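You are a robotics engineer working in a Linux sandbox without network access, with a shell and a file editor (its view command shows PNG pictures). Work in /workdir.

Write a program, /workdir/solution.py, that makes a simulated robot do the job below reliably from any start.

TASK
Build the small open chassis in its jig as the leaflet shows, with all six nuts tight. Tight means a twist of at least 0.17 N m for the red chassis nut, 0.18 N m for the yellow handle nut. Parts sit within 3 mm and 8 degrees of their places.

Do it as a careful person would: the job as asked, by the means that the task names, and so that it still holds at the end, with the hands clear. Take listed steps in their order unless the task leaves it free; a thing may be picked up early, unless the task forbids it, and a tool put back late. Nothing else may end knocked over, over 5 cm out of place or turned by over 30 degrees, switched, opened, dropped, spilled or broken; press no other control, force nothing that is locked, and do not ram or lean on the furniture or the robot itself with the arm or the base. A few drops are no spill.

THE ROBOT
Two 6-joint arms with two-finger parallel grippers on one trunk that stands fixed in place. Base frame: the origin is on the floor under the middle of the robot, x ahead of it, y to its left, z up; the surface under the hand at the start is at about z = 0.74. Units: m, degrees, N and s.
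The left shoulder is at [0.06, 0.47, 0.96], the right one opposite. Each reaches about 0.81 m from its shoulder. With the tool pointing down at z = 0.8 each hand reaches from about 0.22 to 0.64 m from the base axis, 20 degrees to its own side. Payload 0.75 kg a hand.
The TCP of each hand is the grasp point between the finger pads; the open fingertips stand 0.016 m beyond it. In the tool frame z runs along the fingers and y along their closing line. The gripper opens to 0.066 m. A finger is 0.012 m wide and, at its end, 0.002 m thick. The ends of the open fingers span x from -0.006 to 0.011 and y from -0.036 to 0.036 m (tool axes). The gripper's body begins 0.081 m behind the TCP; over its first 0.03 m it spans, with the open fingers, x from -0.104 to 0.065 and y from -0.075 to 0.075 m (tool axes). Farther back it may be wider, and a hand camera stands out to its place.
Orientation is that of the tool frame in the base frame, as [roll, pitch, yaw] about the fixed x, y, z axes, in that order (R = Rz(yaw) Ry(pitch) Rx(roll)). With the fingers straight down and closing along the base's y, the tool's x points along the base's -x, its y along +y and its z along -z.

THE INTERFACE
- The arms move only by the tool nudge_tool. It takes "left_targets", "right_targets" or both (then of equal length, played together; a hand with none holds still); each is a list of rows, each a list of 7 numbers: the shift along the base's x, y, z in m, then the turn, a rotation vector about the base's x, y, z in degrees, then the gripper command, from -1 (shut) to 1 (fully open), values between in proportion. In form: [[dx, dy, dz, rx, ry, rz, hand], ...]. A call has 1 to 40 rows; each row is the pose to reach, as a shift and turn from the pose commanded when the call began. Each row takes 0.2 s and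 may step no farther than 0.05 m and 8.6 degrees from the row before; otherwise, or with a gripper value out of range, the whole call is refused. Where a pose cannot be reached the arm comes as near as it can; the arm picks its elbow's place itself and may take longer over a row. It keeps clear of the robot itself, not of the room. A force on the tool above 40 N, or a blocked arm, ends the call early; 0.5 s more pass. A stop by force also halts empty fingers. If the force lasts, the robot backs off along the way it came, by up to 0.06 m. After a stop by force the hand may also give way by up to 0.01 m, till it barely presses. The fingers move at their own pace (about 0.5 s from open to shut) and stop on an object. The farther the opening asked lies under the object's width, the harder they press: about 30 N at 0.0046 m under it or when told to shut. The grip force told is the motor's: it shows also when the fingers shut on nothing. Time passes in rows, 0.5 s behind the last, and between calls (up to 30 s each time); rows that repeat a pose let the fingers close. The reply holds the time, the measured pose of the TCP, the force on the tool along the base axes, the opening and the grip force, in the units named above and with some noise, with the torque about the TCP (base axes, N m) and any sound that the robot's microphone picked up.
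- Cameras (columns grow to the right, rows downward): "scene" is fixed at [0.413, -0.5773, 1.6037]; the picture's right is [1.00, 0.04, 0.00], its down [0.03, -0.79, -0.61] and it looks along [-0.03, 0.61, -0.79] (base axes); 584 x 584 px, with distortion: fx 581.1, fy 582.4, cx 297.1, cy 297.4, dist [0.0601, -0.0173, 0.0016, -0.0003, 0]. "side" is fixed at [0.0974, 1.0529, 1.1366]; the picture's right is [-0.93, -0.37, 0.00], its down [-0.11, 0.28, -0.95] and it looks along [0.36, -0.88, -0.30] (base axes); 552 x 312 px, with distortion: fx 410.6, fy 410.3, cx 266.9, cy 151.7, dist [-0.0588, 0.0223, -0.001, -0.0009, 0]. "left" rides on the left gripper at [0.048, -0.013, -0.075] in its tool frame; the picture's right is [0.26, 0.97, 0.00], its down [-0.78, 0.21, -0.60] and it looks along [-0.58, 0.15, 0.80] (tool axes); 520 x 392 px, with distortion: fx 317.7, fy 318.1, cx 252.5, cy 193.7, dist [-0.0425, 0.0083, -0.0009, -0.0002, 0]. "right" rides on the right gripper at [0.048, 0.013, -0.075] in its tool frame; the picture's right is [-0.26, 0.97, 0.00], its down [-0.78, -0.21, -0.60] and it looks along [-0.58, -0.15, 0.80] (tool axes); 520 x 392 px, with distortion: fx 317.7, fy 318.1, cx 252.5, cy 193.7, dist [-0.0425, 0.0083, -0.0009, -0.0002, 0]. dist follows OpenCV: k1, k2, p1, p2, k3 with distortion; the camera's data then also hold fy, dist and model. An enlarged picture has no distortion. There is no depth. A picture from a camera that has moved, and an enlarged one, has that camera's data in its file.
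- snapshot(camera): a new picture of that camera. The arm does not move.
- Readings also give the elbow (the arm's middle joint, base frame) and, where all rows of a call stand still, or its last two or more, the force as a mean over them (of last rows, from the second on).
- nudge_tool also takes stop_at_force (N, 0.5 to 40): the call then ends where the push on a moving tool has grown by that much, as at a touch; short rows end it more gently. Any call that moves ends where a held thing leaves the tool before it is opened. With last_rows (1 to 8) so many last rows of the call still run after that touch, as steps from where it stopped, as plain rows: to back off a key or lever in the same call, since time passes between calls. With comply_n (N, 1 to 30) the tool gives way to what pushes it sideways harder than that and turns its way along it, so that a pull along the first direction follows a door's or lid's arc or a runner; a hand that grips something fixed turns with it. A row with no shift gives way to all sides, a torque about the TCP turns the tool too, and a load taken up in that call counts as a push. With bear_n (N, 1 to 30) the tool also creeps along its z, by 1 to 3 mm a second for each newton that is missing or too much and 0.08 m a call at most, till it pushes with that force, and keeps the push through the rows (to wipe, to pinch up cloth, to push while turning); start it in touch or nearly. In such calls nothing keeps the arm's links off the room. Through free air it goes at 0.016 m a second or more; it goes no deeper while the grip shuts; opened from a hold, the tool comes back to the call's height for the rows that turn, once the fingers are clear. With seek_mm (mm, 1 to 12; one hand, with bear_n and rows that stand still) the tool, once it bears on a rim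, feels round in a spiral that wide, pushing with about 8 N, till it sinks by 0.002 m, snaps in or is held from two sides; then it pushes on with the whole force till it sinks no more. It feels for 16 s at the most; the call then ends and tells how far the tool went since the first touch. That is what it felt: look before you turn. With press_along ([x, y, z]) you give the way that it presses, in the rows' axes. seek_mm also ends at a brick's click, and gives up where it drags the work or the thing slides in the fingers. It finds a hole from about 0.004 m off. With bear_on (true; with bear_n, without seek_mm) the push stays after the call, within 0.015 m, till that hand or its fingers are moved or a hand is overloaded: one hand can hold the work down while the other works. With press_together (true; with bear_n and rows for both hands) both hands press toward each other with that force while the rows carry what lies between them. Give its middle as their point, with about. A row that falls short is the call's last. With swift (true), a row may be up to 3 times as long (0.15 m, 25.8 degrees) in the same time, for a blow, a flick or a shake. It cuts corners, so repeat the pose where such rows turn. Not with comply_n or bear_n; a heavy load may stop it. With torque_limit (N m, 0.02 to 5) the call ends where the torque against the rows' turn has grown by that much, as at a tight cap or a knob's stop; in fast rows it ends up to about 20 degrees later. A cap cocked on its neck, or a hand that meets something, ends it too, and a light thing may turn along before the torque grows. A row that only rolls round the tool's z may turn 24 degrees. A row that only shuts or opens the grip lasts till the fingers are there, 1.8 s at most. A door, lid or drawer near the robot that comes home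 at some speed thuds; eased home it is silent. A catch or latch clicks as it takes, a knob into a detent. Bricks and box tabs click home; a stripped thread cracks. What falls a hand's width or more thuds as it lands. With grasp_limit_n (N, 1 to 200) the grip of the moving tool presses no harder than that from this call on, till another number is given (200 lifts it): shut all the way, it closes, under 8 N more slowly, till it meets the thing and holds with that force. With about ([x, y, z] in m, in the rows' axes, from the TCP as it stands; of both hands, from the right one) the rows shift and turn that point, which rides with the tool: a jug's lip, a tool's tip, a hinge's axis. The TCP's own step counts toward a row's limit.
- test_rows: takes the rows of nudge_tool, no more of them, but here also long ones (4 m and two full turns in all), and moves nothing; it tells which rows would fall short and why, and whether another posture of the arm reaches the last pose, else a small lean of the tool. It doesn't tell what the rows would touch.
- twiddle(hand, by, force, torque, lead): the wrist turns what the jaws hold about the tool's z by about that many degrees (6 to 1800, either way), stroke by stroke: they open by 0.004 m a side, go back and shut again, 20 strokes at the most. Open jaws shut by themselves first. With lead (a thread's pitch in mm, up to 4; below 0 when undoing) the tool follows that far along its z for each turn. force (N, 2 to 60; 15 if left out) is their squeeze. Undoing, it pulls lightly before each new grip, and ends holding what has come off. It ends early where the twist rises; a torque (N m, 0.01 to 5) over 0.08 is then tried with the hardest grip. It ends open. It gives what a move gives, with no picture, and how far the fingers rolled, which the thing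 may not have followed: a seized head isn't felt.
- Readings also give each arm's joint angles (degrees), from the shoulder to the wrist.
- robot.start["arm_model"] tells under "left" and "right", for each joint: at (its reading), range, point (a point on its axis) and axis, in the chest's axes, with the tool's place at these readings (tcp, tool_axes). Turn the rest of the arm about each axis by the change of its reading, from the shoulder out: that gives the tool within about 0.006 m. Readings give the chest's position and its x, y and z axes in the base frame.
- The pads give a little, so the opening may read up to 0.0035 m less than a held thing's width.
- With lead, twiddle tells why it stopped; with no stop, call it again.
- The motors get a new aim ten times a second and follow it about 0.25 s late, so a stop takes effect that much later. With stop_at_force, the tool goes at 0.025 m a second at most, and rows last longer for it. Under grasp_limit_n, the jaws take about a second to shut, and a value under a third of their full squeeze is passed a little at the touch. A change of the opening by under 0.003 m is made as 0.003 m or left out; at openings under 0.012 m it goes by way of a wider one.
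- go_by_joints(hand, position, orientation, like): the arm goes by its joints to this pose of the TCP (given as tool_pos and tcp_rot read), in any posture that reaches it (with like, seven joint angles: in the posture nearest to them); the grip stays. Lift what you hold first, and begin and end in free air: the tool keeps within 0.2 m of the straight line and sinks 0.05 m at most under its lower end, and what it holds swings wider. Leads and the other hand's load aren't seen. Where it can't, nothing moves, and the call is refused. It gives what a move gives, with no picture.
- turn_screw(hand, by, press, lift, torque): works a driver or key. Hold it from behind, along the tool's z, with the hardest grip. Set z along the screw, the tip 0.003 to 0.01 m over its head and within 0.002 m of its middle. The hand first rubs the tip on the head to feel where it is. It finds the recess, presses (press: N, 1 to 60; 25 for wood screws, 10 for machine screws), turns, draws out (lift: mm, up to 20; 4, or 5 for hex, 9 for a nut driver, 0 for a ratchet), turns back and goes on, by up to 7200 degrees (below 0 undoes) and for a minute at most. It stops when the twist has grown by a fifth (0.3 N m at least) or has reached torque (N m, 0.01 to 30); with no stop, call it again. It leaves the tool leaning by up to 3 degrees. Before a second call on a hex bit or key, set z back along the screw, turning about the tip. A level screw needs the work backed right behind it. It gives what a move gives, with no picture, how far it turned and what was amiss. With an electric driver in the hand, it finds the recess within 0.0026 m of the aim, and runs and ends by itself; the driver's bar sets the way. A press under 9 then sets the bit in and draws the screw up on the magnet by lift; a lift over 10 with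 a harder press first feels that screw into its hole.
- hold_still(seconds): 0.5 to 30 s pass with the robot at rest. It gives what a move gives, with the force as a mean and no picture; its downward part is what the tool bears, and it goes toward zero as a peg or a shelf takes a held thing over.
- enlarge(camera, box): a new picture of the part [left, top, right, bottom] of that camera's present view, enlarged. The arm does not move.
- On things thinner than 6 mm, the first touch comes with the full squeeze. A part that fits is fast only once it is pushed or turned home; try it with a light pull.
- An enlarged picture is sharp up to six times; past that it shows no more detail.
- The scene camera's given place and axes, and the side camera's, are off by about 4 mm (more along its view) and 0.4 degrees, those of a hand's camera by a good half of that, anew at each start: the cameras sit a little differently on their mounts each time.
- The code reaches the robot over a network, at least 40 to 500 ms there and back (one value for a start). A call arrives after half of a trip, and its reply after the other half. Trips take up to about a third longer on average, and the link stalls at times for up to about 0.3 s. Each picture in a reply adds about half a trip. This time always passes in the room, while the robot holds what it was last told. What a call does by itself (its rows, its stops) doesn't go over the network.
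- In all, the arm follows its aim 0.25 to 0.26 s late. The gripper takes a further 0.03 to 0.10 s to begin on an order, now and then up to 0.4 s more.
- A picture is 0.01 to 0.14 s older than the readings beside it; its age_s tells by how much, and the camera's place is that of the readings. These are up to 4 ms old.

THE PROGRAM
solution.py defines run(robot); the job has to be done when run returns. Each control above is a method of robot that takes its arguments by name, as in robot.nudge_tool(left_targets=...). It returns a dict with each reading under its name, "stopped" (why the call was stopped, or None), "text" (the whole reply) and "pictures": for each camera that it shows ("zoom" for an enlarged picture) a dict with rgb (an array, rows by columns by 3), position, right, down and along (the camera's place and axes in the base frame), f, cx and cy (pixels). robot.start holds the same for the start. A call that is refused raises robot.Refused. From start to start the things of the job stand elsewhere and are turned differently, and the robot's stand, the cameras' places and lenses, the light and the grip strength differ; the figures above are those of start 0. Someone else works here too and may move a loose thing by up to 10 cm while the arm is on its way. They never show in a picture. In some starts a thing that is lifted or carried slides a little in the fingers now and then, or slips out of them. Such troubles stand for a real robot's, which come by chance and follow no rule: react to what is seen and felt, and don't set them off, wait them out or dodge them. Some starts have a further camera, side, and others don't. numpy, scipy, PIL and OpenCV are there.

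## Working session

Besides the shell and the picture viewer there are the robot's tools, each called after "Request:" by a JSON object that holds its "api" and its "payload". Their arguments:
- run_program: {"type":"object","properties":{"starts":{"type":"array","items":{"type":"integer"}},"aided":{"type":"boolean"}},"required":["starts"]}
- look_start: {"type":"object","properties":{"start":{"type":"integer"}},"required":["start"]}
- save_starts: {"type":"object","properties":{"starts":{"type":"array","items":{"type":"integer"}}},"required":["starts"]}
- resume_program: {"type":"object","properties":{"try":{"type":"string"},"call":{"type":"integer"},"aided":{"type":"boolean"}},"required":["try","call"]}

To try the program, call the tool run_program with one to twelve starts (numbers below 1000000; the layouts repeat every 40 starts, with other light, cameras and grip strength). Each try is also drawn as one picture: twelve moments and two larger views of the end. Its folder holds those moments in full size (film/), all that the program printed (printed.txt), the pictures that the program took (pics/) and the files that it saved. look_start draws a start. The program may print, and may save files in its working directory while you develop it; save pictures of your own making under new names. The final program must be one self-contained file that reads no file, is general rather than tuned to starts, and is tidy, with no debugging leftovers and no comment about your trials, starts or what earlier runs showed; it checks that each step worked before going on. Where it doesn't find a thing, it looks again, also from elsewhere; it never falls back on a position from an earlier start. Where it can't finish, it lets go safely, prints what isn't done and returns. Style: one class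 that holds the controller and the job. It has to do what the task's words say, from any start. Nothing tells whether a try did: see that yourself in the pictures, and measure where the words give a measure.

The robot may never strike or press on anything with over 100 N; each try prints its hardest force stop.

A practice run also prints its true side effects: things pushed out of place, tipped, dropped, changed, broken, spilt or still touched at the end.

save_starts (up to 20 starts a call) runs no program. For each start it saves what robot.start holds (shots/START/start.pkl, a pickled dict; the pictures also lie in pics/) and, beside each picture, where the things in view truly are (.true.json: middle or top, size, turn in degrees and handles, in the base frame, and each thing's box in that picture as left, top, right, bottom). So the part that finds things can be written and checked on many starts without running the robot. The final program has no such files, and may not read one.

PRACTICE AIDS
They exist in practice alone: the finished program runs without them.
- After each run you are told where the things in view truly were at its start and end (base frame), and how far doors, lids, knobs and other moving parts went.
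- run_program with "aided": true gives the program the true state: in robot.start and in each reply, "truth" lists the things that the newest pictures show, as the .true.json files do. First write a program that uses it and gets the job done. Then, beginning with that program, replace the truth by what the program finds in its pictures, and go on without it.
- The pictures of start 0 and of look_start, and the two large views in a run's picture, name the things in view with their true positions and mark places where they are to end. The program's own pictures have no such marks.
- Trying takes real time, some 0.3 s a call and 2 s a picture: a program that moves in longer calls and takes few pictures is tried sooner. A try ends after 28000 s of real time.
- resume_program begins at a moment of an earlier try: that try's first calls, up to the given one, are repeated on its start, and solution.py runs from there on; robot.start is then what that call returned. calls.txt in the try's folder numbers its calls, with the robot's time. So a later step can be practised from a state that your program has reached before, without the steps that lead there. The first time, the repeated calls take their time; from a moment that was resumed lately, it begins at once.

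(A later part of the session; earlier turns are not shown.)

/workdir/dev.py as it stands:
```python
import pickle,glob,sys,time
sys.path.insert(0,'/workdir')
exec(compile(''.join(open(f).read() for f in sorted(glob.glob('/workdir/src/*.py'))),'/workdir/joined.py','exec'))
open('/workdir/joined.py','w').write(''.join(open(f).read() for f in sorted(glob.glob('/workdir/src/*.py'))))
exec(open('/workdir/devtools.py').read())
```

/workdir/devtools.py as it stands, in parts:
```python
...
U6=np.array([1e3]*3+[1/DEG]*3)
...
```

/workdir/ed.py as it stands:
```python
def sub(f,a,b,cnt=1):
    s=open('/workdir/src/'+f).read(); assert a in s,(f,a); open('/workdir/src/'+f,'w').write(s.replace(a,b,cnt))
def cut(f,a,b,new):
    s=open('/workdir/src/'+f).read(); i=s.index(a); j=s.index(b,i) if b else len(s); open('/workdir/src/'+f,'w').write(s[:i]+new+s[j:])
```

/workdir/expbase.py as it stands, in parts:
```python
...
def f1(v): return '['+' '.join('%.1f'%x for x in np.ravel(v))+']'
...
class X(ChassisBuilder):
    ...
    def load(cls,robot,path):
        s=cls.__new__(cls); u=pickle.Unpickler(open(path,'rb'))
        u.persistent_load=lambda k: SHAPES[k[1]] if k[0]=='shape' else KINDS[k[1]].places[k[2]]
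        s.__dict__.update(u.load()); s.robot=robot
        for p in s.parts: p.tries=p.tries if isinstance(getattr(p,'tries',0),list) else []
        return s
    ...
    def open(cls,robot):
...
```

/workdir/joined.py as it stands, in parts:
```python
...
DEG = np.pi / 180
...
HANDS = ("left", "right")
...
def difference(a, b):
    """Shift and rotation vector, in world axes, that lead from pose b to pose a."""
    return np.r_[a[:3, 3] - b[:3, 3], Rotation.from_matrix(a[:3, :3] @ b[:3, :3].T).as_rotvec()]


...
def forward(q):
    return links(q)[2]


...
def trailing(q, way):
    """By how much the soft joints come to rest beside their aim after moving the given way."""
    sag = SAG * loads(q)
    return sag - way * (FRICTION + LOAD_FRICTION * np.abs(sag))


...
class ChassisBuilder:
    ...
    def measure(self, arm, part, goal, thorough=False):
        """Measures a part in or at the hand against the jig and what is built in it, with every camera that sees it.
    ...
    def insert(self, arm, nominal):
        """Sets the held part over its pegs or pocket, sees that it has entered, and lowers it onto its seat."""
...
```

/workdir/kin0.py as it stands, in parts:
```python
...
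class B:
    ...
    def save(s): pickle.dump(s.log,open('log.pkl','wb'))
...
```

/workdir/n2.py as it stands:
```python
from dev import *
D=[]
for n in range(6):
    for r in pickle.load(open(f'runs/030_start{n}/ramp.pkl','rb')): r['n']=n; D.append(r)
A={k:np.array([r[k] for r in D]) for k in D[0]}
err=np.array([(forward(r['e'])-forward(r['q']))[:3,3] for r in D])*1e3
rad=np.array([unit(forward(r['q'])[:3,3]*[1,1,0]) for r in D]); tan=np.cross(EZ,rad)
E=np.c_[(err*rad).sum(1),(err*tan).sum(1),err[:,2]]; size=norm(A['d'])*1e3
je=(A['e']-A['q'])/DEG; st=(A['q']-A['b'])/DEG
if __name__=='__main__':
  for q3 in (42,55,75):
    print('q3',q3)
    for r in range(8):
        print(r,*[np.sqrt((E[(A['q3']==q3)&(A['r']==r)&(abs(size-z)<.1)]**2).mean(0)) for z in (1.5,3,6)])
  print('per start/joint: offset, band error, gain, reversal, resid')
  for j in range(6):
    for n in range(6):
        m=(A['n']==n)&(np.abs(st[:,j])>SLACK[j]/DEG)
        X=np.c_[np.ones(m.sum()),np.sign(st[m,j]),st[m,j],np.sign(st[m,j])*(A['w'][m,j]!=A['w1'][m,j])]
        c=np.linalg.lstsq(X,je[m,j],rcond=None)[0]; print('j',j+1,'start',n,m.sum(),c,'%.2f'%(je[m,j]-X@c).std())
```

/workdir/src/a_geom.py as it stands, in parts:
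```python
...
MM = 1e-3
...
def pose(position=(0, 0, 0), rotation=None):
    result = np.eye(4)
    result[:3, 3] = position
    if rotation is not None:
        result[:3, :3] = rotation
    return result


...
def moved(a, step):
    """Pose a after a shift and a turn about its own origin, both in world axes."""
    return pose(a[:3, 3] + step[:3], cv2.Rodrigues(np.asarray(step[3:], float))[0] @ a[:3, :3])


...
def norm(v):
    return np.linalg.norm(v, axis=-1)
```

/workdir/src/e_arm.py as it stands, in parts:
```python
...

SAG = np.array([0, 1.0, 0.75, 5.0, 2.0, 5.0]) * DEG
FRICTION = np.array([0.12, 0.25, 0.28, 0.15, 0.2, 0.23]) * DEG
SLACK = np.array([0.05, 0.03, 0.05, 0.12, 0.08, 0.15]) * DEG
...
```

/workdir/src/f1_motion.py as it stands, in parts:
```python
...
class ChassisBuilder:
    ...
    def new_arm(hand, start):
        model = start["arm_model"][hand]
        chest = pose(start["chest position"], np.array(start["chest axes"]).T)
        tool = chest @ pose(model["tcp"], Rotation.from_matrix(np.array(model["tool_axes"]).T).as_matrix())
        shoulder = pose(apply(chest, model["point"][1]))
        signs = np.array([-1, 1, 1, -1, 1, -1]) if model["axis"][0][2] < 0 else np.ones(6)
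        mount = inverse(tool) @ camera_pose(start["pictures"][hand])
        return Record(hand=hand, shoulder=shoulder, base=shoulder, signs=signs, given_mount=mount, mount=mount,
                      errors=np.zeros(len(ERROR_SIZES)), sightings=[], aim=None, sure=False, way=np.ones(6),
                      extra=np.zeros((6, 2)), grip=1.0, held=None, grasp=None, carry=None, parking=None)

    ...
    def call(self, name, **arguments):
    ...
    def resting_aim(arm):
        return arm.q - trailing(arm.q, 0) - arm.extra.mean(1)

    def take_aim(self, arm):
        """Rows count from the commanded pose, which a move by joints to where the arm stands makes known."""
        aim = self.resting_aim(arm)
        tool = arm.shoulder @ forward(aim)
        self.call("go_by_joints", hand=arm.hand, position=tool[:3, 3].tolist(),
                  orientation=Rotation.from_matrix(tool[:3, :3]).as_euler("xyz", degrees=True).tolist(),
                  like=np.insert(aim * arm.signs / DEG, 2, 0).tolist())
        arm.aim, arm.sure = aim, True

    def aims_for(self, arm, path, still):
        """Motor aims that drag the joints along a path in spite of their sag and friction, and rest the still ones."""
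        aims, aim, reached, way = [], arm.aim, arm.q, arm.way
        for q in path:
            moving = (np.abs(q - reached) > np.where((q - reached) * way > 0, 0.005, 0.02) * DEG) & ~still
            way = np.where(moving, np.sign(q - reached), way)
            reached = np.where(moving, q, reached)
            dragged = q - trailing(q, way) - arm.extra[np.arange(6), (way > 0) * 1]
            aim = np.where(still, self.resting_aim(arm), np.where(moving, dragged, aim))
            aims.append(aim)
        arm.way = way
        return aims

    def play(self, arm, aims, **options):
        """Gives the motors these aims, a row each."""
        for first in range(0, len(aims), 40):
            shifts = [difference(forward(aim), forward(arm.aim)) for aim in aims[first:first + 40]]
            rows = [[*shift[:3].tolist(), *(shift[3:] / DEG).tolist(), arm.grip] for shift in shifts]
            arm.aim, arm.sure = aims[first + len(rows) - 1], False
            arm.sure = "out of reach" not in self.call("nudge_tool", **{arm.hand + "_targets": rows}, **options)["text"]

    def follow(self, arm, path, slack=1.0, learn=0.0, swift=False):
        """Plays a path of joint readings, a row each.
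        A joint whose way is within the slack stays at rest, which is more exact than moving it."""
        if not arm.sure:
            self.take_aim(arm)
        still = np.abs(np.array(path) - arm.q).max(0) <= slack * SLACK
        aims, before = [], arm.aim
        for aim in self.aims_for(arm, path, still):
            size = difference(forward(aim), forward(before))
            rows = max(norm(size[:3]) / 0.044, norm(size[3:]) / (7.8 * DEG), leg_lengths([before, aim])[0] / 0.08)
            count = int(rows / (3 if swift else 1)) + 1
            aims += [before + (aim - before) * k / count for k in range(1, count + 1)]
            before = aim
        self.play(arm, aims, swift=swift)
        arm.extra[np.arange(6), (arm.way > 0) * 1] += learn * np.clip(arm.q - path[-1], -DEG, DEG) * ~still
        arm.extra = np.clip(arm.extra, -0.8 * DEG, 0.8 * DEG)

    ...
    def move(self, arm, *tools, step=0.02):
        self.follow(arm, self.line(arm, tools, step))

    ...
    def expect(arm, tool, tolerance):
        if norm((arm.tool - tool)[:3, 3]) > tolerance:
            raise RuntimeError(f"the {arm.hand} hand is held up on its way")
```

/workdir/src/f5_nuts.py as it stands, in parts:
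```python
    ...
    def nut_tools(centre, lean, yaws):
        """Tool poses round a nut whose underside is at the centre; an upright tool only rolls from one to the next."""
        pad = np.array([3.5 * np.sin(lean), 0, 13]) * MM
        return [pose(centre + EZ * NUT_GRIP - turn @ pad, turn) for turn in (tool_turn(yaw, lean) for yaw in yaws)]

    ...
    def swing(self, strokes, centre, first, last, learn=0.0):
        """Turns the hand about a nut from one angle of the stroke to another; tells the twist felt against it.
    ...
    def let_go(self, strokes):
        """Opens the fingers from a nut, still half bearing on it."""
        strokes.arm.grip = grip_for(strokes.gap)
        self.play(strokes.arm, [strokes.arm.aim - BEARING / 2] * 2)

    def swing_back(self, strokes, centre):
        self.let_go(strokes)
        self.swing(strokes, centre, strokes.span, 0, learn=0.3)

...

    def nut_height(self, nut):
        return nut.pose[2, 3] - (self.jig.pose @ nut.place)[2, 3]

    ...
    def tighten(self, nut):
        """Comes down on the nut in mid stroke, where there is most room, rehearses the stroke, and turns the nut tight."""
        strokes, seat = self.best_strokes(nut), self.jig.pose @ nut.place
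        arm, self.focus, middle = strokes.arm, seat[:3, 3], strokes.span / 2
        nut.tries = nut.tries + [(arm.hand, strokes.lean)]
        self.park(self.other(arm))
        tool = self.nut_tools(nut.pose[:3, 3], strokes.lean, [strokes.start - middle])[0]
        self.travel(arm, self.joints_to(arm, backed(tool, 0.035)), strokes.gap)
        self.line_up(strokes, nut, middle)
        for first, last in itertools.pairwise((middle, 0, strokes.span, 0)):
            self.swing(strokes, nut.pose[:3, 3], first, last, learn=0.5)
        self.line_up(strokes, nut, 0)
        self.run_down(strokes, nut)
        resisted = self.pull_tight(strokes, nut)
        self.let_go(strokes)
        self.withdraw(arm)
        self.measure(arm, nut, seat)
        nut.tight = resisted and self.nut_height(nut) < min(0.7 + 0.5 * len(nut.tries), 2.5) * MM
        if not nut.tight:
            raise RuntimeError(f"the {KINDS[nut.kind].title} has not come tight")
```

```bash
cd /workdir && cat > r6.py <<'EOF'
from dbg import *
for d in sorted(glob.glob(f'runs/{sys.argv[1]}_start*'),key=lambda d:int(d.split('start')[1])):
    fs=sorted(glob.glob(d+'/state_*'),key=lambda f:int(f.split('_')[-3]))
    S=[X.load(Record(),f) for f in fs]
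    for h in HANDS:
        E=np.array([s.arms[h].extra for s in S])/DEG
        m=E.mean(2); b=(E[:,:,1]-E[:,:,0])/2
        print(d[9:],h[0],'mean',f1(m.mean(0)*10),'band',f1(b.mean(0)*10),'q3 t',' '.join('%.0f'%(10*x.mean()) for x in np.array_split(m[:,2],10)))
EOF
OMP_NUM_THREADS=1 python3 r6.py 027; sed -n 400,403p runs/027_start0/calls.txt | cut -c1-400
```

```text
start0 l mean [0.3 0.2 -1.0 -0.4 0.2 0.8] band [0.1 0.4 1.7 0.5 0.7 0.7] q3 t -1 -0 -0 -0 0 1 -2 -1 -2 -4
start0 r mean [0.2 -0.1 -1.6 -0.4 0.8 -0.5] band [-0.1 0.4 1.6 0.5 1.0 0.5] q3 t -2 -2 -2 -2 -1 -1 -2 -2 -1 -2
start2 l mean [-0.1 1.6 -2.9 0.3 1.8 -0.1] band [-1.7 1.7 2.0 0.6 1.6 0.7] q3 t -2 -2 -1 -2 -4 -5 -5 -3 -4 -3
start2 r mean [-0.6 -1.1 1.8 0.2 -1.3 -0.7] band [0.1 -0.8 1.4 0.9 0.5 1.3] q3 t -1 -0 -0 1 1 2 3 3 4 5
start5 l mean [2.1 0.3 2.0 0.2 -3.1 2.3] band [-0.3 0.2 1.4 0.9 0.5 0.7] q3 t -1 -2 -1 0 3 4 4 3 6 6
start5 r mean [0.1 -0.8 -0.1 0.2 -0.4 -0.2] band [0.1 0.5 1.0 0.7 0.4 1.6] q3 t -1 -1 -1 -1 -1 -0 1 1 1 1
start12 l mean [0.6 1.7 -1.7 0.1 -0.5 0.5] band [-0.4 0.1 1.7 0.7 0.7 0.2] q3 t -1 -1 -2 -2 -1 -3 -1 -1 -2 -5
start12 r mean [0.5 -1.0 -0.6 -0.1 -0.0 0.2] band [-0.3 1.5 1.4 1.0 0.4 1.2] q3 t 1 0 1 -1 -1 -1 -1 -1 -2 -3
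start15 l mean [0.2 -0.5 -0.4 0.4 0.2 -0.2] band [0.2 0.4 1.1 1.2 0.2 1.4] q3 t -1 -1 1 0 0 0 -1 -1 -1 -1
start15 r mean [0.2 0.7 -0.8 0.6 0.8 -0.4] band [-0.4 0.7 0.4 0.8 1.0 1.0] q3 t -1 -2 -2 -2 0 -0 1 -1 -1 -1
start19 l mean [0.4 -1.1 0.0 -0.5 1.2 1.0] band [-0.1 0.1 0.5 1.1 0.5 1.2] q3 t -2 -0 1 1 -0 1 1 0 -1 -1
start19 r mean [-0.2 -0.5 0.2 0.1 0.1 -0.1] band [-0.1 0.7 0.9 0.6 0.6 0.8] q3 t -2 -2 -2 -0 1 1 2 2 1 2
start43 l mean [0.3 -0.2 -0.1 -0.1 -0.1 1.1] band [-0.3 0.1 1.4 0.3 0.4 0.2] q3 t -1 -0 0 1 -1 -1 -1 -0 0 2
start43 r mean [-0.3 -1.3 0.2 0.1 0.6 -0.5] band [0.2 0.3 0.1 0.2 0.8 0.5] q3 t -0 0 0 0 0 1 1 0 0 0
start46 l mean [-1.3 2.3 -2.7 1.2 1.7 -1.9] band [-0.2 0.6 0.5 0.7 1.2 1.0] q3 t 1 1 -1 -1 -2 -2 -6 -6 -6 -6
start46 r mean [0.2 0.4 -2.8 -0.3 1.3 0.5] band [-0.0 1.4 2.0 0.6 1.0 1.6] q3 t -3 -2 -2 -2 -2 -3 -3 -4 -4 -4
start50 l mean [-0.2 -0.8 0.3 -0.1 -0.9 0.5] band [0.5 0.8 2.6 0.7 1.1 0.6] q3 t -2 -1 -1 1 2 2 3 -0 -1 0
start50 r mean [0.2 -0.1 -1.1 -0.6 0.2 -0.0] band [-0.6 0.9 2.4 0.6 1.1 1.4] q3 t -2 -2 -2 -2 -0 1 -0 -1 -1 -0
start54 l mean [0.4 0.1 0.0 -0.7 -0.5 1.2] band [0.1 0.2 1.4 0.5 0.4 1.7] q3 t -2 -0 -0 0 0 0 1 0 0 0
start54 r mean [-0.6 0.9 -2.2 0.8 0.4 -1.6] band [-0.7 -0.1 1.6 0.4 0.4 0.8] q3 t -1 1 0 -1 -2 -3 -3 -5 -5 -5
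start56 l mean [-0.3 -0.3 -0.0 -0.1 0.3 -0.1] band [0.1 0.3 0.2 0.4 0.3 0.9] q3 t -1 -0 -0 -0 0 -0 0 1 0 0
start56 r mean [-0.5 -0.6 0.2 -0.5 -0.2 -0.5] band [0.2 0.4 -0.1 0.9 0.7 0.5] q3 t 1 -1 -1 -1 -0 0 1 1 1 1
start58 l mean [0.5 -0.1 -0.4 0.3 -0.5 0.8] band [-0.7 -0.1 1.2 0.4 0.1 0.2] q3 t -1 -2 -2 -2 -1 -1 -1 2 2 3
start58 r mean [0.5 0.5 -1.6 0.5 0.9 0.1] band [-0.5 0.1 1.6 0.5 0.3 0.9] q3 t -1 -1 -1 -2 -3 -2 -2 -1 -3 -3
400 761.4 s nudge_tool
401 762.8 s nudge_tool
402 763.1 s enlarge
403 763.5 s enlarge
```

```bash
cd /workdir && cat > n3.py <<'EOF'
from n2 import *
for n in range(6):
    m=np.nonzero(A['n']==n)[0]
    sh=np.array([difference(forward(A['a1'][k]),forward(A['a0'][k]))[:3] for k in m])
    # aim implied by where joints stopped
    imp=np.array([(forward(A['e'][k]-trailing(A['e'][k],A['w1'][k]))-forward(A['a1'][k]))[:3,3] for k in m])*1e3
    print('start',n)
    print(' seen ',' '.join(f1(x.mean(0)) for x in np.array_split(imp,6)) if 0 else [np.round(x.mean(0),1).tolist() for x in np.array_split(imp,6)])
    for dec in (4,):
        c=np.cumsum(np.round(sh,dec)-sh,0)*1e3
        print(' round',[np.round(x.mean(0),1).tolist() for x in np.array_split(c,6)])
EOF
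OMP_NUM_THREADS=1 python3 n3.py
```

```text
start 0
 seen  [[0.2, -0.1, 0.1], [0.2, 0.1, 1.4], [0.2, 0.3, 0.9], [0.0, 0.1, 0.4], [0.2, 0.2, 1.1], [-0.1, 0.5, 0.3]]
 round [[-0.0, -0.1, 0.3], [-0.1, 0.1, 0.6], [-0.1, 0.1, 0.6], [-0.1, -0.1, 0.3], [-0.0, 0.0, 0.2], [0.1, -0.1, -0.0]]
start 1
 seen  [[-0.3, 0.7, 0.8], [-0.2, 0.5, 0.4], [0.2, 0.2, 0.7], [-0.3, 0.5, 0.0], [-0.3, 0.7, 0.5], [-0.3, 0.3, 0.6]]
 round [[-0.2, -0.0, 0.0], [-0.2, 0.2, 0.1], [-0.2, 0.5, 0.0], [-0.2, 0.5, 0.1], [-0.4, 0.5, 0.4], [-0.4, 0.5, 0.7]]
start 2
 seen  [[0.2, -0.7, 0.0], [0.2, -0.6, -0.5], [0.2, -0.9, -0.1], [0.1, -0.7, -0.4], [0.6, -0.7, 0.5], [0.3, -0.7, 0.1]]
 round [[0.0, -0.1, -0.3], [0.1, -0.3, -0.6], [0.2, -0.4, -0.6], [0.4, -0.4, -0.5], [0.6, -0.2, -0.2], [0.5, -0.1, -0.4]]
start 3
 seen  [[0.1, 0.1, 0.8], [0.3, -0.3, 0.5], [0.6, 0.2, 1.0], [0.4, 0.0, 0.7], [0.5, 0.1, 1.0], [0.2, 0.5, 0.8]]
 round [[0.0, 0.1, 0.2], [-0.0, 0.1, 0.3], [0.1, -0.0, 0.3], [0.3, 0.0, 0.3], [0.4, 0.2, 0.4], [0.4, 0.2, 0.4]]
start 4
 seen  [[0.2, -0.2, 0.4], [-0.3, 0.1, 0.5], [-0.1, -0.1, 0.2], [-0.4, -0.4, 0.3], [-0.2, -0.2, -0.0], [-0.3, -0.7, -0.2]]
 round [[0.0, -0.2, -0.0], [-0.2, -0.3, -0.3], [-0.2, -0.4, -0.3], [-0.3, -0.5, -0.3], [-0.6, -0.6, -0.6], [-0.6, -0.6, -0.7]]
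start 5
 seen  [[0.2, 0.3, 0.5], [-0.1, 0.3, 1.4], [-0.0, 0.2, 0.8], [0.0, 0.3, 1.4], [-0.3, 0.7, 1.7], [-0.1, 0.6, 0.8]]
 round [[0.0, -0.0, 0.1], [-0.1, -0.1, 0.3], [0.0, -0.2, 0.3], [-0.1, -0.0, 0.3], [-0.1, 0.0, 0.2], [-0.2, 0.1, 0.2]]
```

```bash
cd /workdir && cat > n3.py <<'EOF'
from n2 import *
S,I,G=[],[],[]
for n in range(6):
    m=np.nonzero(A['n']==n)[0]
    sh=np.array([difference(forward(A['a1'][k]),forward(A['a0'][k])) for k in m]); sh[:,3:]/=DEG
    imp=np.array([difference(forward(A['e'][k]-trailing(A['e'][k],A['w1'][k])),forward(A['a1'][k])) for k in m])*U6
    S.append(sh); I.append(imp); G.append(A['q3'][m])
I=np.vstack(I); G=np.hstack(G)
def demean(x):
    x=x.copy()
    for g in (42,55,75): x[G==g]-=x[G==g].mean(0)
    return x
for name,cols,steps,u in (('pos',[0,1,2],(1e-3,5e-4,2e-4,1e-4,1e-5),1e3),('rot',[3,4,5],(1,0.5,0.1,0.01,1e-3/DEG,1e-4/DEG),1)):
    for st in steps:
        C=np.vstack([np.cumsum(np.round(s/st)*st-s,0) for s in S])[:,cols]*u
        a,b=demean(C).ravel(),demean(I[:,cols]).ravel()
        print(name,st,'slope %.2f corr %.2f sd %.2f'%(a@b/(a@a),np.corrcoef(a,b)[0,1],a.std()),[round(np.corrcoef(demean(C)[:,k],demean(I[:,cols])[:,k])[0,1],2) for k in range(3)])
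EOF
OMP_NUM_THREADS=1 python3 n3.py
```

```text
pos 0.001 slope -0.03 corr -0.05 sd 2.48 [np.float64(-0.16), np.float64(-0.24), np.float64(0.06)]
pos 0.0005 slope 0.07 corr 0.07 sd 1.76 [np.float64(0.15), np.float64(0.25), np.float64(-0.01)]
pos 0.0002 slope -0.23 corr -0.09 sd 0.64 [np.float64(-0.03), np.float64(-0.13), np.float64(-0.09)]
pos 0.0001 slope 0.97 corr 0.19 sd 0.32 [np.float64(0.25), np.float64(0.3), np.float64(0.16)]
pos 1e-05 slope -0.04 corr -0.00 sd 0.03 [np.float64(0.08), np.float64(-0.18), np.float64(0.02)]
rot 1 slope -0.00 corr -0.04 sd 2.69 [np.float64(-0.08), np.float64(-0.0), np.float64(-0.01)]
rot 0.5 slope -0.00 corr -0.03 sd 1.59 [np.float64(-0.03), np.float64(-0.01), np.float64(-0.07)]
rot 0.1 slope -0.02 corr -0.02 sd 0.27 [np.float64(0.04), np.float64(-0.05), np.float64(-0.07)]
rot 0.01 slope 0.38 corr 0.06 sd 0.03 [np.float64(-0.03), np.float64(0.09), np.float64(0.04)]
rot 0.057295779513082325 slope 0.02 corr 0.02 sd 0.17 [np.float64(0.03), np.float64(-0.02), np.float64(0.05)]
rot 0.005729577951308232 slope -0.13 corr -0.01 sd 0.02 [np.float64(0.01), np.float64(-0.04), np.float64(0.01)]
```

```bash
cd /workdir && cat src/a_geom.py | sed -n 1,86p; cat > /tmp/e1.py <<'EOF'
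from ed import *
cut('f1_motion.py','    def take_aim','    def aims_for','''    def take_aim(self, arm):
        """Rows count from the commanded pose, which a move by joints to where the arm stands makes known."""
        aim = self.resting_aim(arm)
        tool = arm.shoulder @ forward(aim)
        self.call("go_by_joints", hand=arm.hand, position=tool[:3, 3].tolist(),
                  orientation=Rotation.from_matrix(tool[:3, :3]).as_euler("xyz", degrees=True).tolist(),
                  like=np.insert(aim * arm.signs / DEG, 2, 0).tolist())
        arm.aim, arm.commanded, arm.sure = aim, forward(aim), True

''')
cut('f1_motion.py','    def play','    def follow','''    def play(self, arm, aims, **options):
        """Gives the motors these aims, a row each. Rows count to 0.1 mm only, which must not add up from call to call."""
        for first in range(0, len(aims), 40):
            shifts = [difference(forward(aim), arm.commanded) for aim in aims[first:first + 40]]
            rows = np.array([np.r_[shift[:3].round(4), (shift[3:] / DEG).round(2), arm.grip] for shift in shifts])
            arm.aim, arm.sure = aims[first + len(rows) - 1], False
            arm.commanded = moved(arm.commanded, np.r_[rows[-1, :3], rows[-1, 3:6] * DEG])
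            reply = self.call("nudge_tool", **{arm.hand + "_targets": rows.tolist()}, **options)
            arm.sure = "out of reach" not in reply["text"]

''')
sub('f1_motion.py','aim=None, sure=False, way=np.ones(6),\n                      extra=','aim=None, commanded=None, sure=False,\n                      way=np.ones(6), extra=')
sub('f1_motion.py','-0.8 * DEG, 0.8 * DEG','-0.5 * DEG, 0.5 * DEG')
sub('e_arm.py','SAG = np.array([0, 1.0, 0.75,','SAG = np.array([0, 1.0, 0.6,')
sub('e_arm.py','[0.12, 0.25, 0.28, 0.15, 0.2, 0.23]','[0.14, 0.2, 0.19, 0.1, 0.13, 0.15]')
cut('f5_nuts.py','    def swing_back','    def nut_height','''    def centre_on(self, strokes, centre, angle, tolerance):
        """Brings the open fingers round a nut, at an angle of the stroke."""
        tool = self.nut_tools(centre, strokes.lean, [strokes.start - angle])[0]
        for _ in range(4):
            if norm((strokes.arm.tool - tool)[:3, 3]) > tolerance:
                self.move(strokes.arm, tool, step=8 * MM)
        self.expect(strokes.arm, tool, tolerance + 3 * MM)

    def swing_back(self, strokes, centre):
        self.let_go(strokes)
        self.swing(strokes, centre, strokes.span, 0, learn=0.2)
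        self.centre_on(strokes, centre, 0, 3.5 * MM)

    def line_up(self, strokes, nut, angle):
        self.measure(strokes.arm, nut, self.jig.pose @ nut.place)
        self.centre_on(strokes, nut.pose[:3, 3], angle, 2.2 * MM)

''')
sub('f5_nuts.py','first, last, learn=0.5)','first, last, learn=0.3)')
EOF
cp -r src src_old3; PYTHONPATH=. python3 /tmp/e1.py; cat st.py lg.sh; tail -30 runs/027_start56/log.txt | cut -c1-500
```

```text
"""Builds the small open chassis in its jig with two soft arms that are guided by their cameras."""
import functools
import itertools
from types import SimpleNamespace as Record

import cv2
import numpy as np
from scipy.spatial.transform import Rotation

MM = 1e-3
DEG = np.pi / 180
EX, EY, EZ = np.eye(3)
HANDS = ("left", "right")


# ---------------------------------------------------------------- poses

def rot_x(a):
    c, s = np.cos(a), np.sin(a)
    return np.array([[1, 0, 0], [0, c, -s], [0, s, c]])


def rot_y(a):
    c, s = np.cos(a), np.sin(a)
    return np.array([[c, 0, s], [0, 1, 0], [-s, 0, c]])


def rot_z(a):
    c, s = np.cos(a), np.sin(a)
    return np.array([[c, -s, 0], [s, c, 0], [0, 0, 1]])


def pose(position=(0, 0, 0), rotation=None):
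    result = np.eye(4)
    result[:3, 3] = position
    if rotation is not None:
        result[:3, :3] = rotation
    return result


def inverse(a):
    return np.linalg.inv(a)


def apply(a, points):
    return np.asarray(points) @ a[:3, :3].T + a[:3, 3]


def difference(a, b):
    """Shift and rotation vector, in world axes, that lead from pose b to pose a."""
    return np.r_[a[:3, 3] - b[:3, 3], Rotation.from_matrix(a[:3, :3] @ b[:3, :3].T).as_rotvec()]


def moved(a, step):
    """Pose a after a shift and a turn about its own origin, both in world axes."""
    return pose(a[:3, 3] + step[:3], cv2.Rodrigues(np.asarray(step[3:], float))[0] @ a[:3, :3])


def raised(a, height):
    return pose(a[:3, 3] + EZ * height, a[:3, :3])


def between(a, b, share):
    return moved(a, difference(b, a) * share)


def yaw_of(a):
    return np.arctan2(a[1, 0], a[0, 0])


def tilt_of(a):
    return np.arccos(np.clip(a[2, 2], -1, 1))


def wrap(angle, period=2 * np.pi):
    return (angle + period / 2) % period - period / 2


def unit(v):
    return v / np.maximum(np.linalg.norm(v, axis=-1, keepdims=True), 1e-12)


def norm(v):
    return np.linalg.norm(v, axis=-1)


import sys,cv2,numpy as np
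d=sys.argv[1]; ims=[cv2.imread(f'runs/{d}/fit{int(k):03d}.jpg') for k in sys.argv[2:]]
w=max(i.shape[1] for i in ims); ims=[np.pad(i,((0,0),(0,w-i.shape[1]),(0,0))) for i in ims]
cv2.imwrite('/tmp/v.png',np.vstack(ims))
#!/bin/bash
# lg.sh run from to : compact log
awk -v a=${2:-0} -v b=${3:-99999} '$1>=a && $1<=b' runs/$1/log.txt | grep -v "DUMP\|travel\|  fit[0-9]\|TEXT.*allow a turn" | sed 's/  */ /g' | cut -c1-${4:-150}
1036  1670s   travel left [-31.9 25.4 61.5 3.5 103.5 40.7] [-0.1 0.0 -0.1 -0.3 -0.1 -0.1] 0.1s
1039  1670s SURVEY [483.8 201.5 802.6] missing {} 1s
1039  1670s     carrier[50.9 -304.5 0.0 0.0] carrier[6.6 -234.1 0.0 0.0] handle[-25.5 -156.3 0.0 0.0] upright[-172.1 415.1 0.0 0.0] upright[-52.3 423.0 0.0 0.0] yellow[53.8 -453.1 -0.0 0.0] yellow[-112.2 -350.5 0.0 0.0] foot*[60.3 -90.6 8.2 0.0] foot*[-60.3 -89.8 8.2 0.0] foot*[60.2 89.7 8.2 0.0] foot*[-60.7 90.0 8.2 0.0] long*[60.4 -0.1 22.6 0.0] long*[-60.3 0.1 22.5 0.0] cross*[0.6 -89.0 42.5 0.0] cross*[0.6 89.6 42.6 0.0] red*[59.6 -89.8 62.7 0.2] red*[-60.6 -89.6 62.7 0.3] red[-102.6 -176.0 
1040  1672s DUMP
1040  1672s SETBACK RuntimeError('no hand can get at a red nut') < next_step:2178 next_step:2024 plan:2137 plan:1586
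1041  1689s DUMP
1042  1691s   travel left [-32.1 25.5 61.5 3.8 103.5 40.6] [0.0 -0.0 -0.0 -0.2 0.2 -0.0] 0.1s
1045  1691s SURVEY [483.8 201.5 802.6] missing {} 1s
1045  1691s     carrier[50.9 -304.5 0.0 0.0] carrier[6.6 -234.1 0.0 0.0] handle[-25.5 -156.3 0.0 0.0] upright[-172.1 415.1 0.0 0.0] upright[-52.3 423.0 0.0 0.0] yellow[53.8 -453.1 -0.0 0.0] yellow[-112.2 -350.5 0.0 0.0] foot*[60.3 -90.6 8.2 0.0] foot*[-60.3 -89.8 8.2 0.0] foot*[60.2 89.7 8.2 0.0] foot*[-60.7 90.0 8.2 0.0] long*[60.4 -0.1 22.6 0.0] long*[-60.3 0.1 22.5 0.0] cross*[0.6 -89.0 42.5 0.0] cross*[0.6 89.6 42.6 0.0] red*[59.6 -89.8 62.7 0.2] red*[-60.6 -89.6 62.7 0.3] red[-102.6 -176.0 
1046  1693s DUMP
1046  1693s SETBACK RuntimeError('no hand can get at a red nut') < next_step:2178 next_step:2024 plan:2137 plan:1586
1047  1710s DUMP
1048  1711s   travel left [-32.1 25.5 61.5 3.8 103.5 40.6] [0.0 -0.0 -0.0 -0.2 0.2 -0.0] 0.1s
1051  1711s SURVEY [483.8 201.5 802.6] missing {} 1s
1051  1711s     carrier[50.9 -304.5 0.0 0.0] carrier[6.6 -234.1 0.0 0.0] handle[-25.5 -156.3 0.0 0.0] upright[-172.1 415.1 0.0 0.0] upright[-52.3 423.0 0.0 0.0] yellow[53.8 -453.1 -0.0 0.0] yellow[-112.2 -350.5 0.0 0.0] foot*[60.3 -90.6 8.2 0.0] foot*[-60.3 -89.8 8.2 0.0] foot*[60.2 89.7 8.2 0.0] foot*[-60.7 90.0 8.2 0.0] long*[60.4 -0.1 22.6 0.0] long*[-60.3 0.1 22.5 0.0] cross*[0.6 -89.0 42.5 0.0] cross*[0.6 89.6 42.6 0.0] red*[59.6 -89.8 62.7 0.2] red*[-60.6 -89.6 62.7 0.3] red[-102.6 -176.0 
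1052  1713s DUMP
1052  1713s SETBACK RuntimeError('no hand can get at a red nut') < next_step:2178 next_step:2024 plan:2137 plan:1586
1053  1728s DUMP
1054  1730s   travel left [-32.1 25.5 61.5 3.8 103.5 40.6] [0.0 0.0 -0.3 -0.2 0.2 0.0] 0.1s
1057  1730s SURVEY [483.8 201.5 802.6] missing {} 1s
1057  1730s     carrier[50.9 -304.5 0.0 0.0] carrier[6.6 -234.1 0.0 0.0] handle[-25.5 -156.3 0.0 0.0] upright[-172.1 415.1 0.0 0.0] upright[-52.3 423.0 0.0 0.0] yellow[53.8 -453.1 -0.0 0.0] yellow[-112.2 -350.5 0.0 0.0] foot*[60.3 -90.6 8.2 0.0] foot*[-60.3 -89.8 8.2 0.0] foot*[60.2 89.7 8.2 0.0] foot*[-60.7 90.0 8.2 0.0] long*[60.4 -0.1 22.6 0.0] long*[-60.3 0.1 22.5 0.0] cross*[0.6 -89.0 42.5 0.0] cross*[0.6 89.6 42.6 0.0] red*[59.6 -89.8 62.7 0.2] red*[-60.6 -89.6 62.7 0.3] red[-102.6 -176.0 
1058  1732s DUMP
1058  1732s SETBACK RuntimeError('no hand can get at a red nut') < next_step:2178 next_step:2024 plan:2137 plan:1586
1059  1748s DUMP
1060  1749s   travel left [-32.1 25.5 61.5 3.8 103.5 40.6] [0.0 -0.0 -0.3 -0.2 0.0 0.0] 0.1s
1063  1749s SURVEY [483.8 201.5 802.6] missing {} 1s
1063  1749s     carrier[50.9 -304.5 0.0 0.0] carrier[6.6 -234.1 0.0 0.0] handle[-25.5 -156.3 0.0 0.0] upright[-172.1 415.1 0.0 0.0] upright[-52.3 423.0 0.0 0.0] yellow[53.8 -453.1 -0.0 0.0] yellow[-112.2 -350.5 0.0 0.0] foot*[60.3 -90.6 8.2 0.0] foot*[-60.3 -89.8 8.2 0.0] foot*[60.2 89.7 8.2 0.0] foot*[-60.7 90.0 8.2 0.0] long*[60.4 -0.1 22.6 0.0] long*[-60.3 0.1 22.5 0.0] cross*[0.6 -89.0 42.5 0.0] cross*[0.6 89.6 42.6 0.0] red*[59.6 -89.8 62.7 0.2] red*[-60.6 -89.6 62.7 0.3] red[-102.6 -176.0 
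1064  1751s DUMP
1064  1751s SETBACK RuntimeError('no hand can get at a red nut') < next_step:2178 next_step:2024 plan:2137 plan:1586
1064  1751s END cpu 234
```

```bash
cd /workdir && grep -n "PLAN handle" runs/027_start50/log.txt | head -1; awk '/PLAN handle/{f=1} f' runs/027_start50/log.txt | grep -v "     fit" | cut -c1-260 | head -90
```

```text
572:1516  2636s PLAN handle left cost 0.3 w 16.0 tip [-8.0 0.0 24.4] lean 5 from [-96.9 -128.8 0.0 0.0 0.0 168.7] to [0.0 0.0 122.5 0.0 0.0 90.0]  0.0s
1516  2636s PLAN handle left cost 0.3 w 16.0 tip [-8.0 0.0 24.4] lean 5 from [-96.9 -128.8 0.0 0.0 0.0 168.7] to [0.0 0.0 122.5 0.0 0.0 90.0]  0.0s
1518  2642s   travel left [-67.4 38.7 55.1 1.6 87.1 -43.6] [-0.2 0.1 -0.4 0.1 0.2 -0.2] 0.1s
1522  2647s   travel left [-63.6 49.2 57.1 5.9 71.6 -51.1] [0.1 -0.5 0.5 -0.2 -0.5 0.2] 0.1s
1525  2651s     settle 1 q3 59 [-0.2 -1.7 6.0 -0.5 -0.3 -0.4]
1528  2656s  picked gap 15.0 sq 19.9 tips in part [10.0 -0.0 24.1]
1529  2657s DUMP
1530  2660s STOPPED stopped in row 5 (left hand): the held thing left the tool; the commanded pose is now the measured one
1530  2660s SETBACK RuntimeError('stopped in row 5 (left hand): the held thing left the tool; the commanded pose is now the measured one') < next_step:2178 next_step:2018 deliver:2142 deliver:1781 insert:1795 travel:2135 travel:1642 follow:1098
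1531  2661s dump the handle has left the left hand
1531  2661s DUMP
1535  2675s   travel left [60.0 -35.0 125.0 0.0 80.0 0.0] [0.1 0.1 -0.4 -0.2 0.0 0.0] 0.3s
1539  2691s   travel right [65.1 38.4 39.8 2.1 110.5 46.1] [0.0 0.2 -0.1 0.2 0.1 0.1] 0.3s
1544  2731s   travel right [-90.0 -35.0 125.0 0.0 80.0 0.0] [-0.1 0.0 -0.1 0.1 -0.2 -0.3] 0.3s
1546  2740s   travel left [-12.1 7.4 89.0 -6.0 103.0 -19.2] [-0.2 0.1 0.2 -0.0 -0.0 -0.2] 0.2s
1549  2750s   travel left [60.0 -35.0 125.0 0.0 80.0 0.0] [-0.4 0.1 -0.1 0.2 -0.1 -0.5] 0.2s
1551  2761s   travel right [17.6 34.4 46.2 -14.1 105.4 -63.3] [-0.1 0.3 -0.2 0.0 0.0 0.4] 0.3s
1554  2772s   travel right [29.7 -20.4 118.2 -14.0 88.4 -61.4] [0.1 0.0 -0.1 -0.0 0.2 0.3] 0.1s
1557  2784s   travel right [-90.0 -35.0 125.0 0.0 80.0 0.0] [0.1 -0.1 -0.2 0.1 0.1 -0.1] 0.2s
1558  2793s   travel left [12.0 41.3 36.9 1.1 102.5 71.2] [0.1 0.0 0.3 -0.1 -0.2 -0.1] 0.2s
1561  2803s   travel left [-60.5 36.9 43.2 -16.1 111.2 -58.8] [0.1 0.1 0.2 0.0 -0.2 0.2] 0.2s
1564  2826s   travel left [-45.7 -6.2 105.6 -5.8 100.0 -19.3] [-0.1 -0.1 -0.1 -0.0 -0.0 -0.0] 0.2s
1567  2840s   travel left [-0.6 32.7 52.2 1.2 95.8 48.0] [-0.1 0.3 -0.4 -0.2 0.2 -0.3] 0.2s
1570  2850s   travel left [60.0 -35.0 125.0 0.0 80.0 0.0] [0.2 -0.5 0.1 0.0 -0.0 -0.0] 0.2s
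1572  2861s   travel right [24.2 35.3 44.8 -14.2 106.0 -63.4] [-0.2 -0.1 -0.1 0.0 0.2 -0.2] 0.2s
1576  2876s   travel right [-90.0 -35.0 125.0 0.0 80.0 0.0] [0.3 0.0 -0.0 0.0 0.0 0.1] 0.2s
1577  2884s   travel left [-26.1 -4.2 118.5 -12.2 50.0 41.3] [-0.0 0.1 0.1 0.2 0.1 -0.3] 0.2s
1580  2904s   travel left [10.0 -5.2 104.0 -3.3 91.0 -23.5] [-0.1 0.1 -0.0 -0.0 0.1 -0.2] 0.1s
1583  2911s   travel left [60.0 -35.0 125.0 0.0 80.0 0.0] [0.2 0.0 0.2 0.0 -0.4 0.4] 0.1s
1584  2920s   travel right [24.2 -39.5 147.4 -5.2 73.4 -54.0] [0.4 -0.5 0.3 -0.1 -0.2 0.2] 0.2s
1586  2920s SURVEY [317.4 -15.2 906.6] missing {} 99s
1586  2920s     yellow[-135.0 -366.8 0.0 0.0] yellow[69.7 -450.9 0.0 0.0] foot*[60.0 -90.1 8.2 0.0] foot*[-60.4 -89.8 8.3 0.0] foot*[60.3 89.6 8.2 0.0] foot*[-60.1 89.7 8.2 0.0] long*[59.7 0.6 22.4 0.0] long*[-59.6 -0.4 22.5 0.0] cross*[0.6 -88.0 42.6 0.0] cro
1587  2928s DUMP
1587  2928s PLAN handle left cost 0.9 w 16.0 tip [-24.0 0.0 25.3] lean 15 from [-107.9 -127.5 8.0 9.0 75.0 149.4] to [0.0 0.0 122.5 0.0 0.0 90.0]  0.1s
1588  2937s   travel right [-90.0 -35.0 125.0 0.0 80.0 0.0] [0.0 -0.0 0.2 0.0 -0.1 0.1] 0.2s
1589  2945s   travel left [-32.4 7.9 115.1 -35.0 51.9 92.4] [0.2 -0.1 0.4 -0.2 -0.0 0.0] 0.2s
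1593  2954s   travel left [-49.9 31.8 117.9 -118.5 33.9 71.0] [-0.1 -0.1 0.3 0.2 0.0 -0.0] 0.1s
1595  2956s     settle 0 q3 113 [0.9 -0.1 3.8 0.2 -0.1 -0.2]
1597  2960s SETBACK RuntimeError('the fingers did not close on the handle') < next_step:2178 next_step:2026 pick:2140 pick:1767
1598  2961s DUMP
1602  2979s   travel left [60.0 -35.0 125.0 0.0 80.0 0.0] [0.2 -0.1 0.2 -0.3 -0.3 0.3] 0.2s
1604  2992s   travel right [64.6 35.5 44.9 -4.7 111.2 3.1] [-0.1 -0.3 0.8 -0.1 -0.5 -0.0] 0.2s
1607  2992s SURVEY [321.0 3.6 765.9] missing {} 24s
1607  2992s     yellow[-135.0 -366.8 0.0 0.0] yellow[69.7 -450.9 0.0 0.0] foot*[60.0 -90.1 8.2 0.0] foot*[-60.1 -89.6 8.3 0.0] foot*[60.3 89.6 8.2 0.0] foot*[-60.1 89.7 8.2 0.0] long*[59.7 0.6 22.4 0.0] long*[-59.9 0.3 22.5 0.0] cross*[0.4 -88.7 42.6 0.0] cros
1608  3017s DUMP
1608  3017s SETBACK RuntimeError('no hand can get at a handle') < next_step:2178 next_step:2024 plan:2137 plan:1586
1609  3026s DUMP
1610  3028s   travel right [64.6 35.5 44.9 -4.7 111.2 3.1] [-0.1 -0.2 0.5 -0.1 -0.3 -0.1] 0.1s
1613  3028s SURVEY [321.0 3.6 765.9] missing {} 1s
1613  3028s     yellow[-135.0 -366.8 0.0 0.0] yellow[69.7 -450.9 0.0 0.0] foot*[60.0 -90.1 8.2 0.0] foot*[-60.1 -89.6 8.3 0.0] foot*[60.3 89.6 8.2 0.0] foot*[-60.1 89.7 8.2 0.0] long*[59.7 0.6 22.4 0.0] long*[-59.9 0.3 22.5 0.0] cross*[0.4 -88.7 42.6 0.0] cros
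1614  3031s DUMP
1614  3031s SETBACK RuntimeError('no hand can get at a handle') < next_step:2178 next_step:2024 plan:2137 plan:1586
1615  3040s DUMP
1616  3042s   travel right [64.6 35.5 44.9 -4.7 111.2 3.1] [-0.1 -0.0 -0.2 -0.1 0.2 -0.1] 0.1s
1619  3042s SURVEY [321.0 3.6 765.9] missing {} 1s
1619  3042s     yellow[-135.0 -366.8 0.0 0.0] yellow[69.7 -450.9 0.0 0.0] foot*[60.0 -90.1 8.2 0.0] foot*[-60.1 -89.6 8.3 0.0] foot*[60.3 89.6 8.2 0.0] foot*[-60.1 89.7 8.2 0.0] long*[59.7 0.6 22.4 0.0] long*[-59.9 0.3 22.5 0.0] cross*[0.4 -88.7 42.6 0.0] cros
1620  3045s DUMP
1620  3045s SETBACK RuntimeError('no hand can get at a handle') < next_step:2178 next_step:2024 plan:2137 plan:1586
1620  3045s END cpu 388
```

```bash
cd /workdir && ls runs/027_start50 | grep -v "^fit\|^state" ; ls runs/027_start50/film | head -20; grep "SURVEY" -A1 runs/027_start50/log.txt | grep -o "handle\[[^]]*\]"; grep "SETBACK" runs/027_start50/log.txt | cut -c1-120 | head; ls runs/027_start50/fit*.jpg | tail -3; grep -h "SETBACK" runs/02[67]_*/log.txt | sed 's/.*SETBACK //; s/<.*//; s/row [0-9]*//; s/left hand\|right hand/hand/' | cut -c1-110 | sort | uniq -c | sort -rn
```

```text
calls.txt
film.png
log.txt
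printed.txt
replies.pkl
solution.py
handle[-97.2 -128.5 0.0 0.0]
handle[-97.2 -128.5 0.0 0.0]
handle[-96.7 -128.5 0.0 0.0]
handle[-107.9 -127.5 8.0 53.3]
handle[-110.5 -142.8 9.8 75.5]
handle[-110.5 -142.8 9.8 75.5]
handle[-110.5 -142.8 9.8 75.5]
 706  1262s SETBACK RuntimeError('the left hand is held up on its way') < next_step:2178 next_step:2020 tighten:2161 tig
1321  2326s SETBACK RuntimeError('stopped in row 4 (right hand): the held thing left the tool; the commanded pose is now
1530  2660s SETBACK RuntimeError('stopped in row 5 (left hand): the held thing left the tool; the commanded pose is now 
1597  2960s SETBACK RuntimeError('the fingers did not close on the handle') < next_step:2178 next_step:2026 pick:2140 pi
1608  3017s SETBACK RuntimeError('no hand can get at a handle') < next_step:2178 next_step:2024 plan:2137 plan:1586
1614  3031s SETBACK RuntimeError('no hand can get at a handle') < next_step:2178 next_step:2024 plan:2137 plan:1586
1620  3045s SETBACK RuntimeError('no hand can get at a handle') < next_step:2178 next_step:2024 plan:2137 plan:1586
runs/027_start50/fit140.jpg
runs/027_start50/fit141.jpg
runs/027_start50/fit142.jpg
     13 RuntimeError('the board carrier cannot be put down anywhere') 
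     12 RuntimeError('the hand is held up on its way') 
     11 RuntimeError('stopped in  (hand): the held thing left the tool; the commanded pose is now the measured one') 
      8 RuntimeError('the red nut does not run down') 
      6 RuntimeError('the red nut has not come tight') 
      6 RuntimeError('no hand can get at a red nut') 
      5 RuntimeError('the cameras do not see the long rail where it should be') 
      4 RuntimeError('the yellow nut does not enter its place') 
      3 RuntimeError('the fingers have slipped off the red nut') 
      3 RuntimeError('no hand can get at a handle') 
      3 RuntimeError("the hand's camera does not see the long rail") 
      2 RuntimeError('the handle does not enter its place') 
      2 RuntimeError('the foot does not enter its place') 
      2 RuntimeError('the cameras do not see the red nut where it should be') 
      2 RuntimeError('the cameras do not see the board carrier where it should be') 
      2 RuntimeError('stopped in  (hand): the force on the tool passed its limit at 49 N (the readings are from after 
      2 RuntimeError("the hand's camera does not see the red nut") 
      2 RuntimeError("the hand's camera does not see the board carrier") 
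      1 RuntimeError('the red nut has not stayed in its place') 
      1 RuntimeError('the left arm finds no clear way') 
      1 RuntimeError('the handle does not go down onto its seat') 
      1 RuntimeError('the fingers did not close on the red nut') 
      1 RuntimeError('the fingers did not close on the handle') 
      1 RuntimeError('the fingers did not close on the board carrier') 
      1 RuntimeError('the board carrier is not where it was') 
      1 RuntimeError('stopped in  (hand): the force on the tool passed its limit at 66 N (the readings are from after 
      1 RuntimeError('stopped in  (hand): the force on the tool passed its limit at 64 N (the readings are from after 
      1 RuntimeError('stopped in  (hand): the force on the tool passed its limit at 59 N (the readings are from after 
      1 RuntimeError('stopped in  (hand): the force on the tool passed its limit at 57 N (the readings are from after 
      1 Refused(' steps farther than a row can; nothing moved') ls: cannot access 'runs/027_start50/film': No such file or directory
```

```bash
cd /workdir && python3 -c "
from PIL import Image
im=Image.open('runs/027_start50/film.png'); print(im.size)
w,h=im.size
im.crop((0,int(h*0.5),w,h)).save('/tmp/v.png')"; for f in runs/02[67]_*/log.txt; do grep -H -B8 "SETBACK.*left the tool" $f | grep "picked\|PLAN\|SETBACK" | cut -c6-175; done
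```

```text
(1280, 1000)
026_start1/log.txt-1505  2324s  picked gap 14.8 sq 30.8 tips in part [-22.7 0.1 24.5]
026_start1/log.txt:1507  2327s SETBACK RuntimeError('stopped in row 5 (left hand): the held thing left the tool; the commanded pose is now the measured one') < next_step:
027_start0/log.txt- 287   501s  picked gap 19.4 sq 30.0 tips in part [-1.2 0.1 6.4]
027_start0/log.txt: 289   505s SETBACK RuntimeError('stopped in row 6 (left hand): the held thing left the tool; the commanded pose is now the measured one') < next_step:
027_start15/log.txt:1123  1999s SETBACK RuntimeError('stopped in row 10 (left hand): the held thing left the tool; the commanded pose is now the measured one') < next_ste
027_start15/log.txt:1146  2039s SETBACK RuntimeError('stopped in row 26 (left hand): the held thing left the tool; the commanded pose is now the measured one') < next_ste
027_start15/log.txt:1168  2080s SETBACK RuntimeError('stopped in row 35 (left hand): the held thing left the tool; the commanded pose is now the measured one') < next_ste
027_start15/log.txt:1196  2135s SETBACK RuntimeError('stopped in row 22 (left hand): the held thing left the tool; the commanded pose is now the measured one') < next_ste
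027_start43/log.txt: 811  1402s SETBACK RuntimeError('stopped in row 9 (left hand): the held thing left the tool; the commanded pose is now the measured one') < next_step
027_start43/log.txt: 832  1441s SETBACK RuntimeError('stopped in row 34 (left hand): the held thing left the tool; the commanded pose is now the measured one') < next_ste
027_start46/log.txt:2002  3566s SETBACK RuntimeError('stopped in row 13 (left hand): the held thing left the tool; the commanded pose is now the measured one') < next_ste
027_start50/log.txt-1305  2291s PLAN carrier right cost 2.1 w 18.000000000000004 tip [0.0 0.0 2.5] lean 0 from [30.0 -288.7 0.0 0.0 -0.0 10.9] to [-170.2 -219.9 0.0 0.0 0
027_start50/log.txt:1321  2326s SETBACK RuntimeError('stopped in row 4 (right hand): the held thing left the tool; the commanded pose is now the measured one') < next_ste
027_start50/log.txt-1516  2636s PLAN handle left cost 0.3 w 16.0 tip [-8.0 0.0 24.4] lean 5 from [-96.9 -128.8 0.0 0.0 0.0 168.7] to [0.0 0.0 122.5 0.0 0.0 90.0]  0.0s
027_start50/log.txt-1528  2656s  picked gap 15.0 sq 19.9 tips in part [10.0 -0.0 24.1]
027_start50/log.txt:1530  2660s SETBACK RuntimeError('stopped in row 5 (left hand): the held thing left the tool; the commanded pose is now the measured one') < next_step
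```

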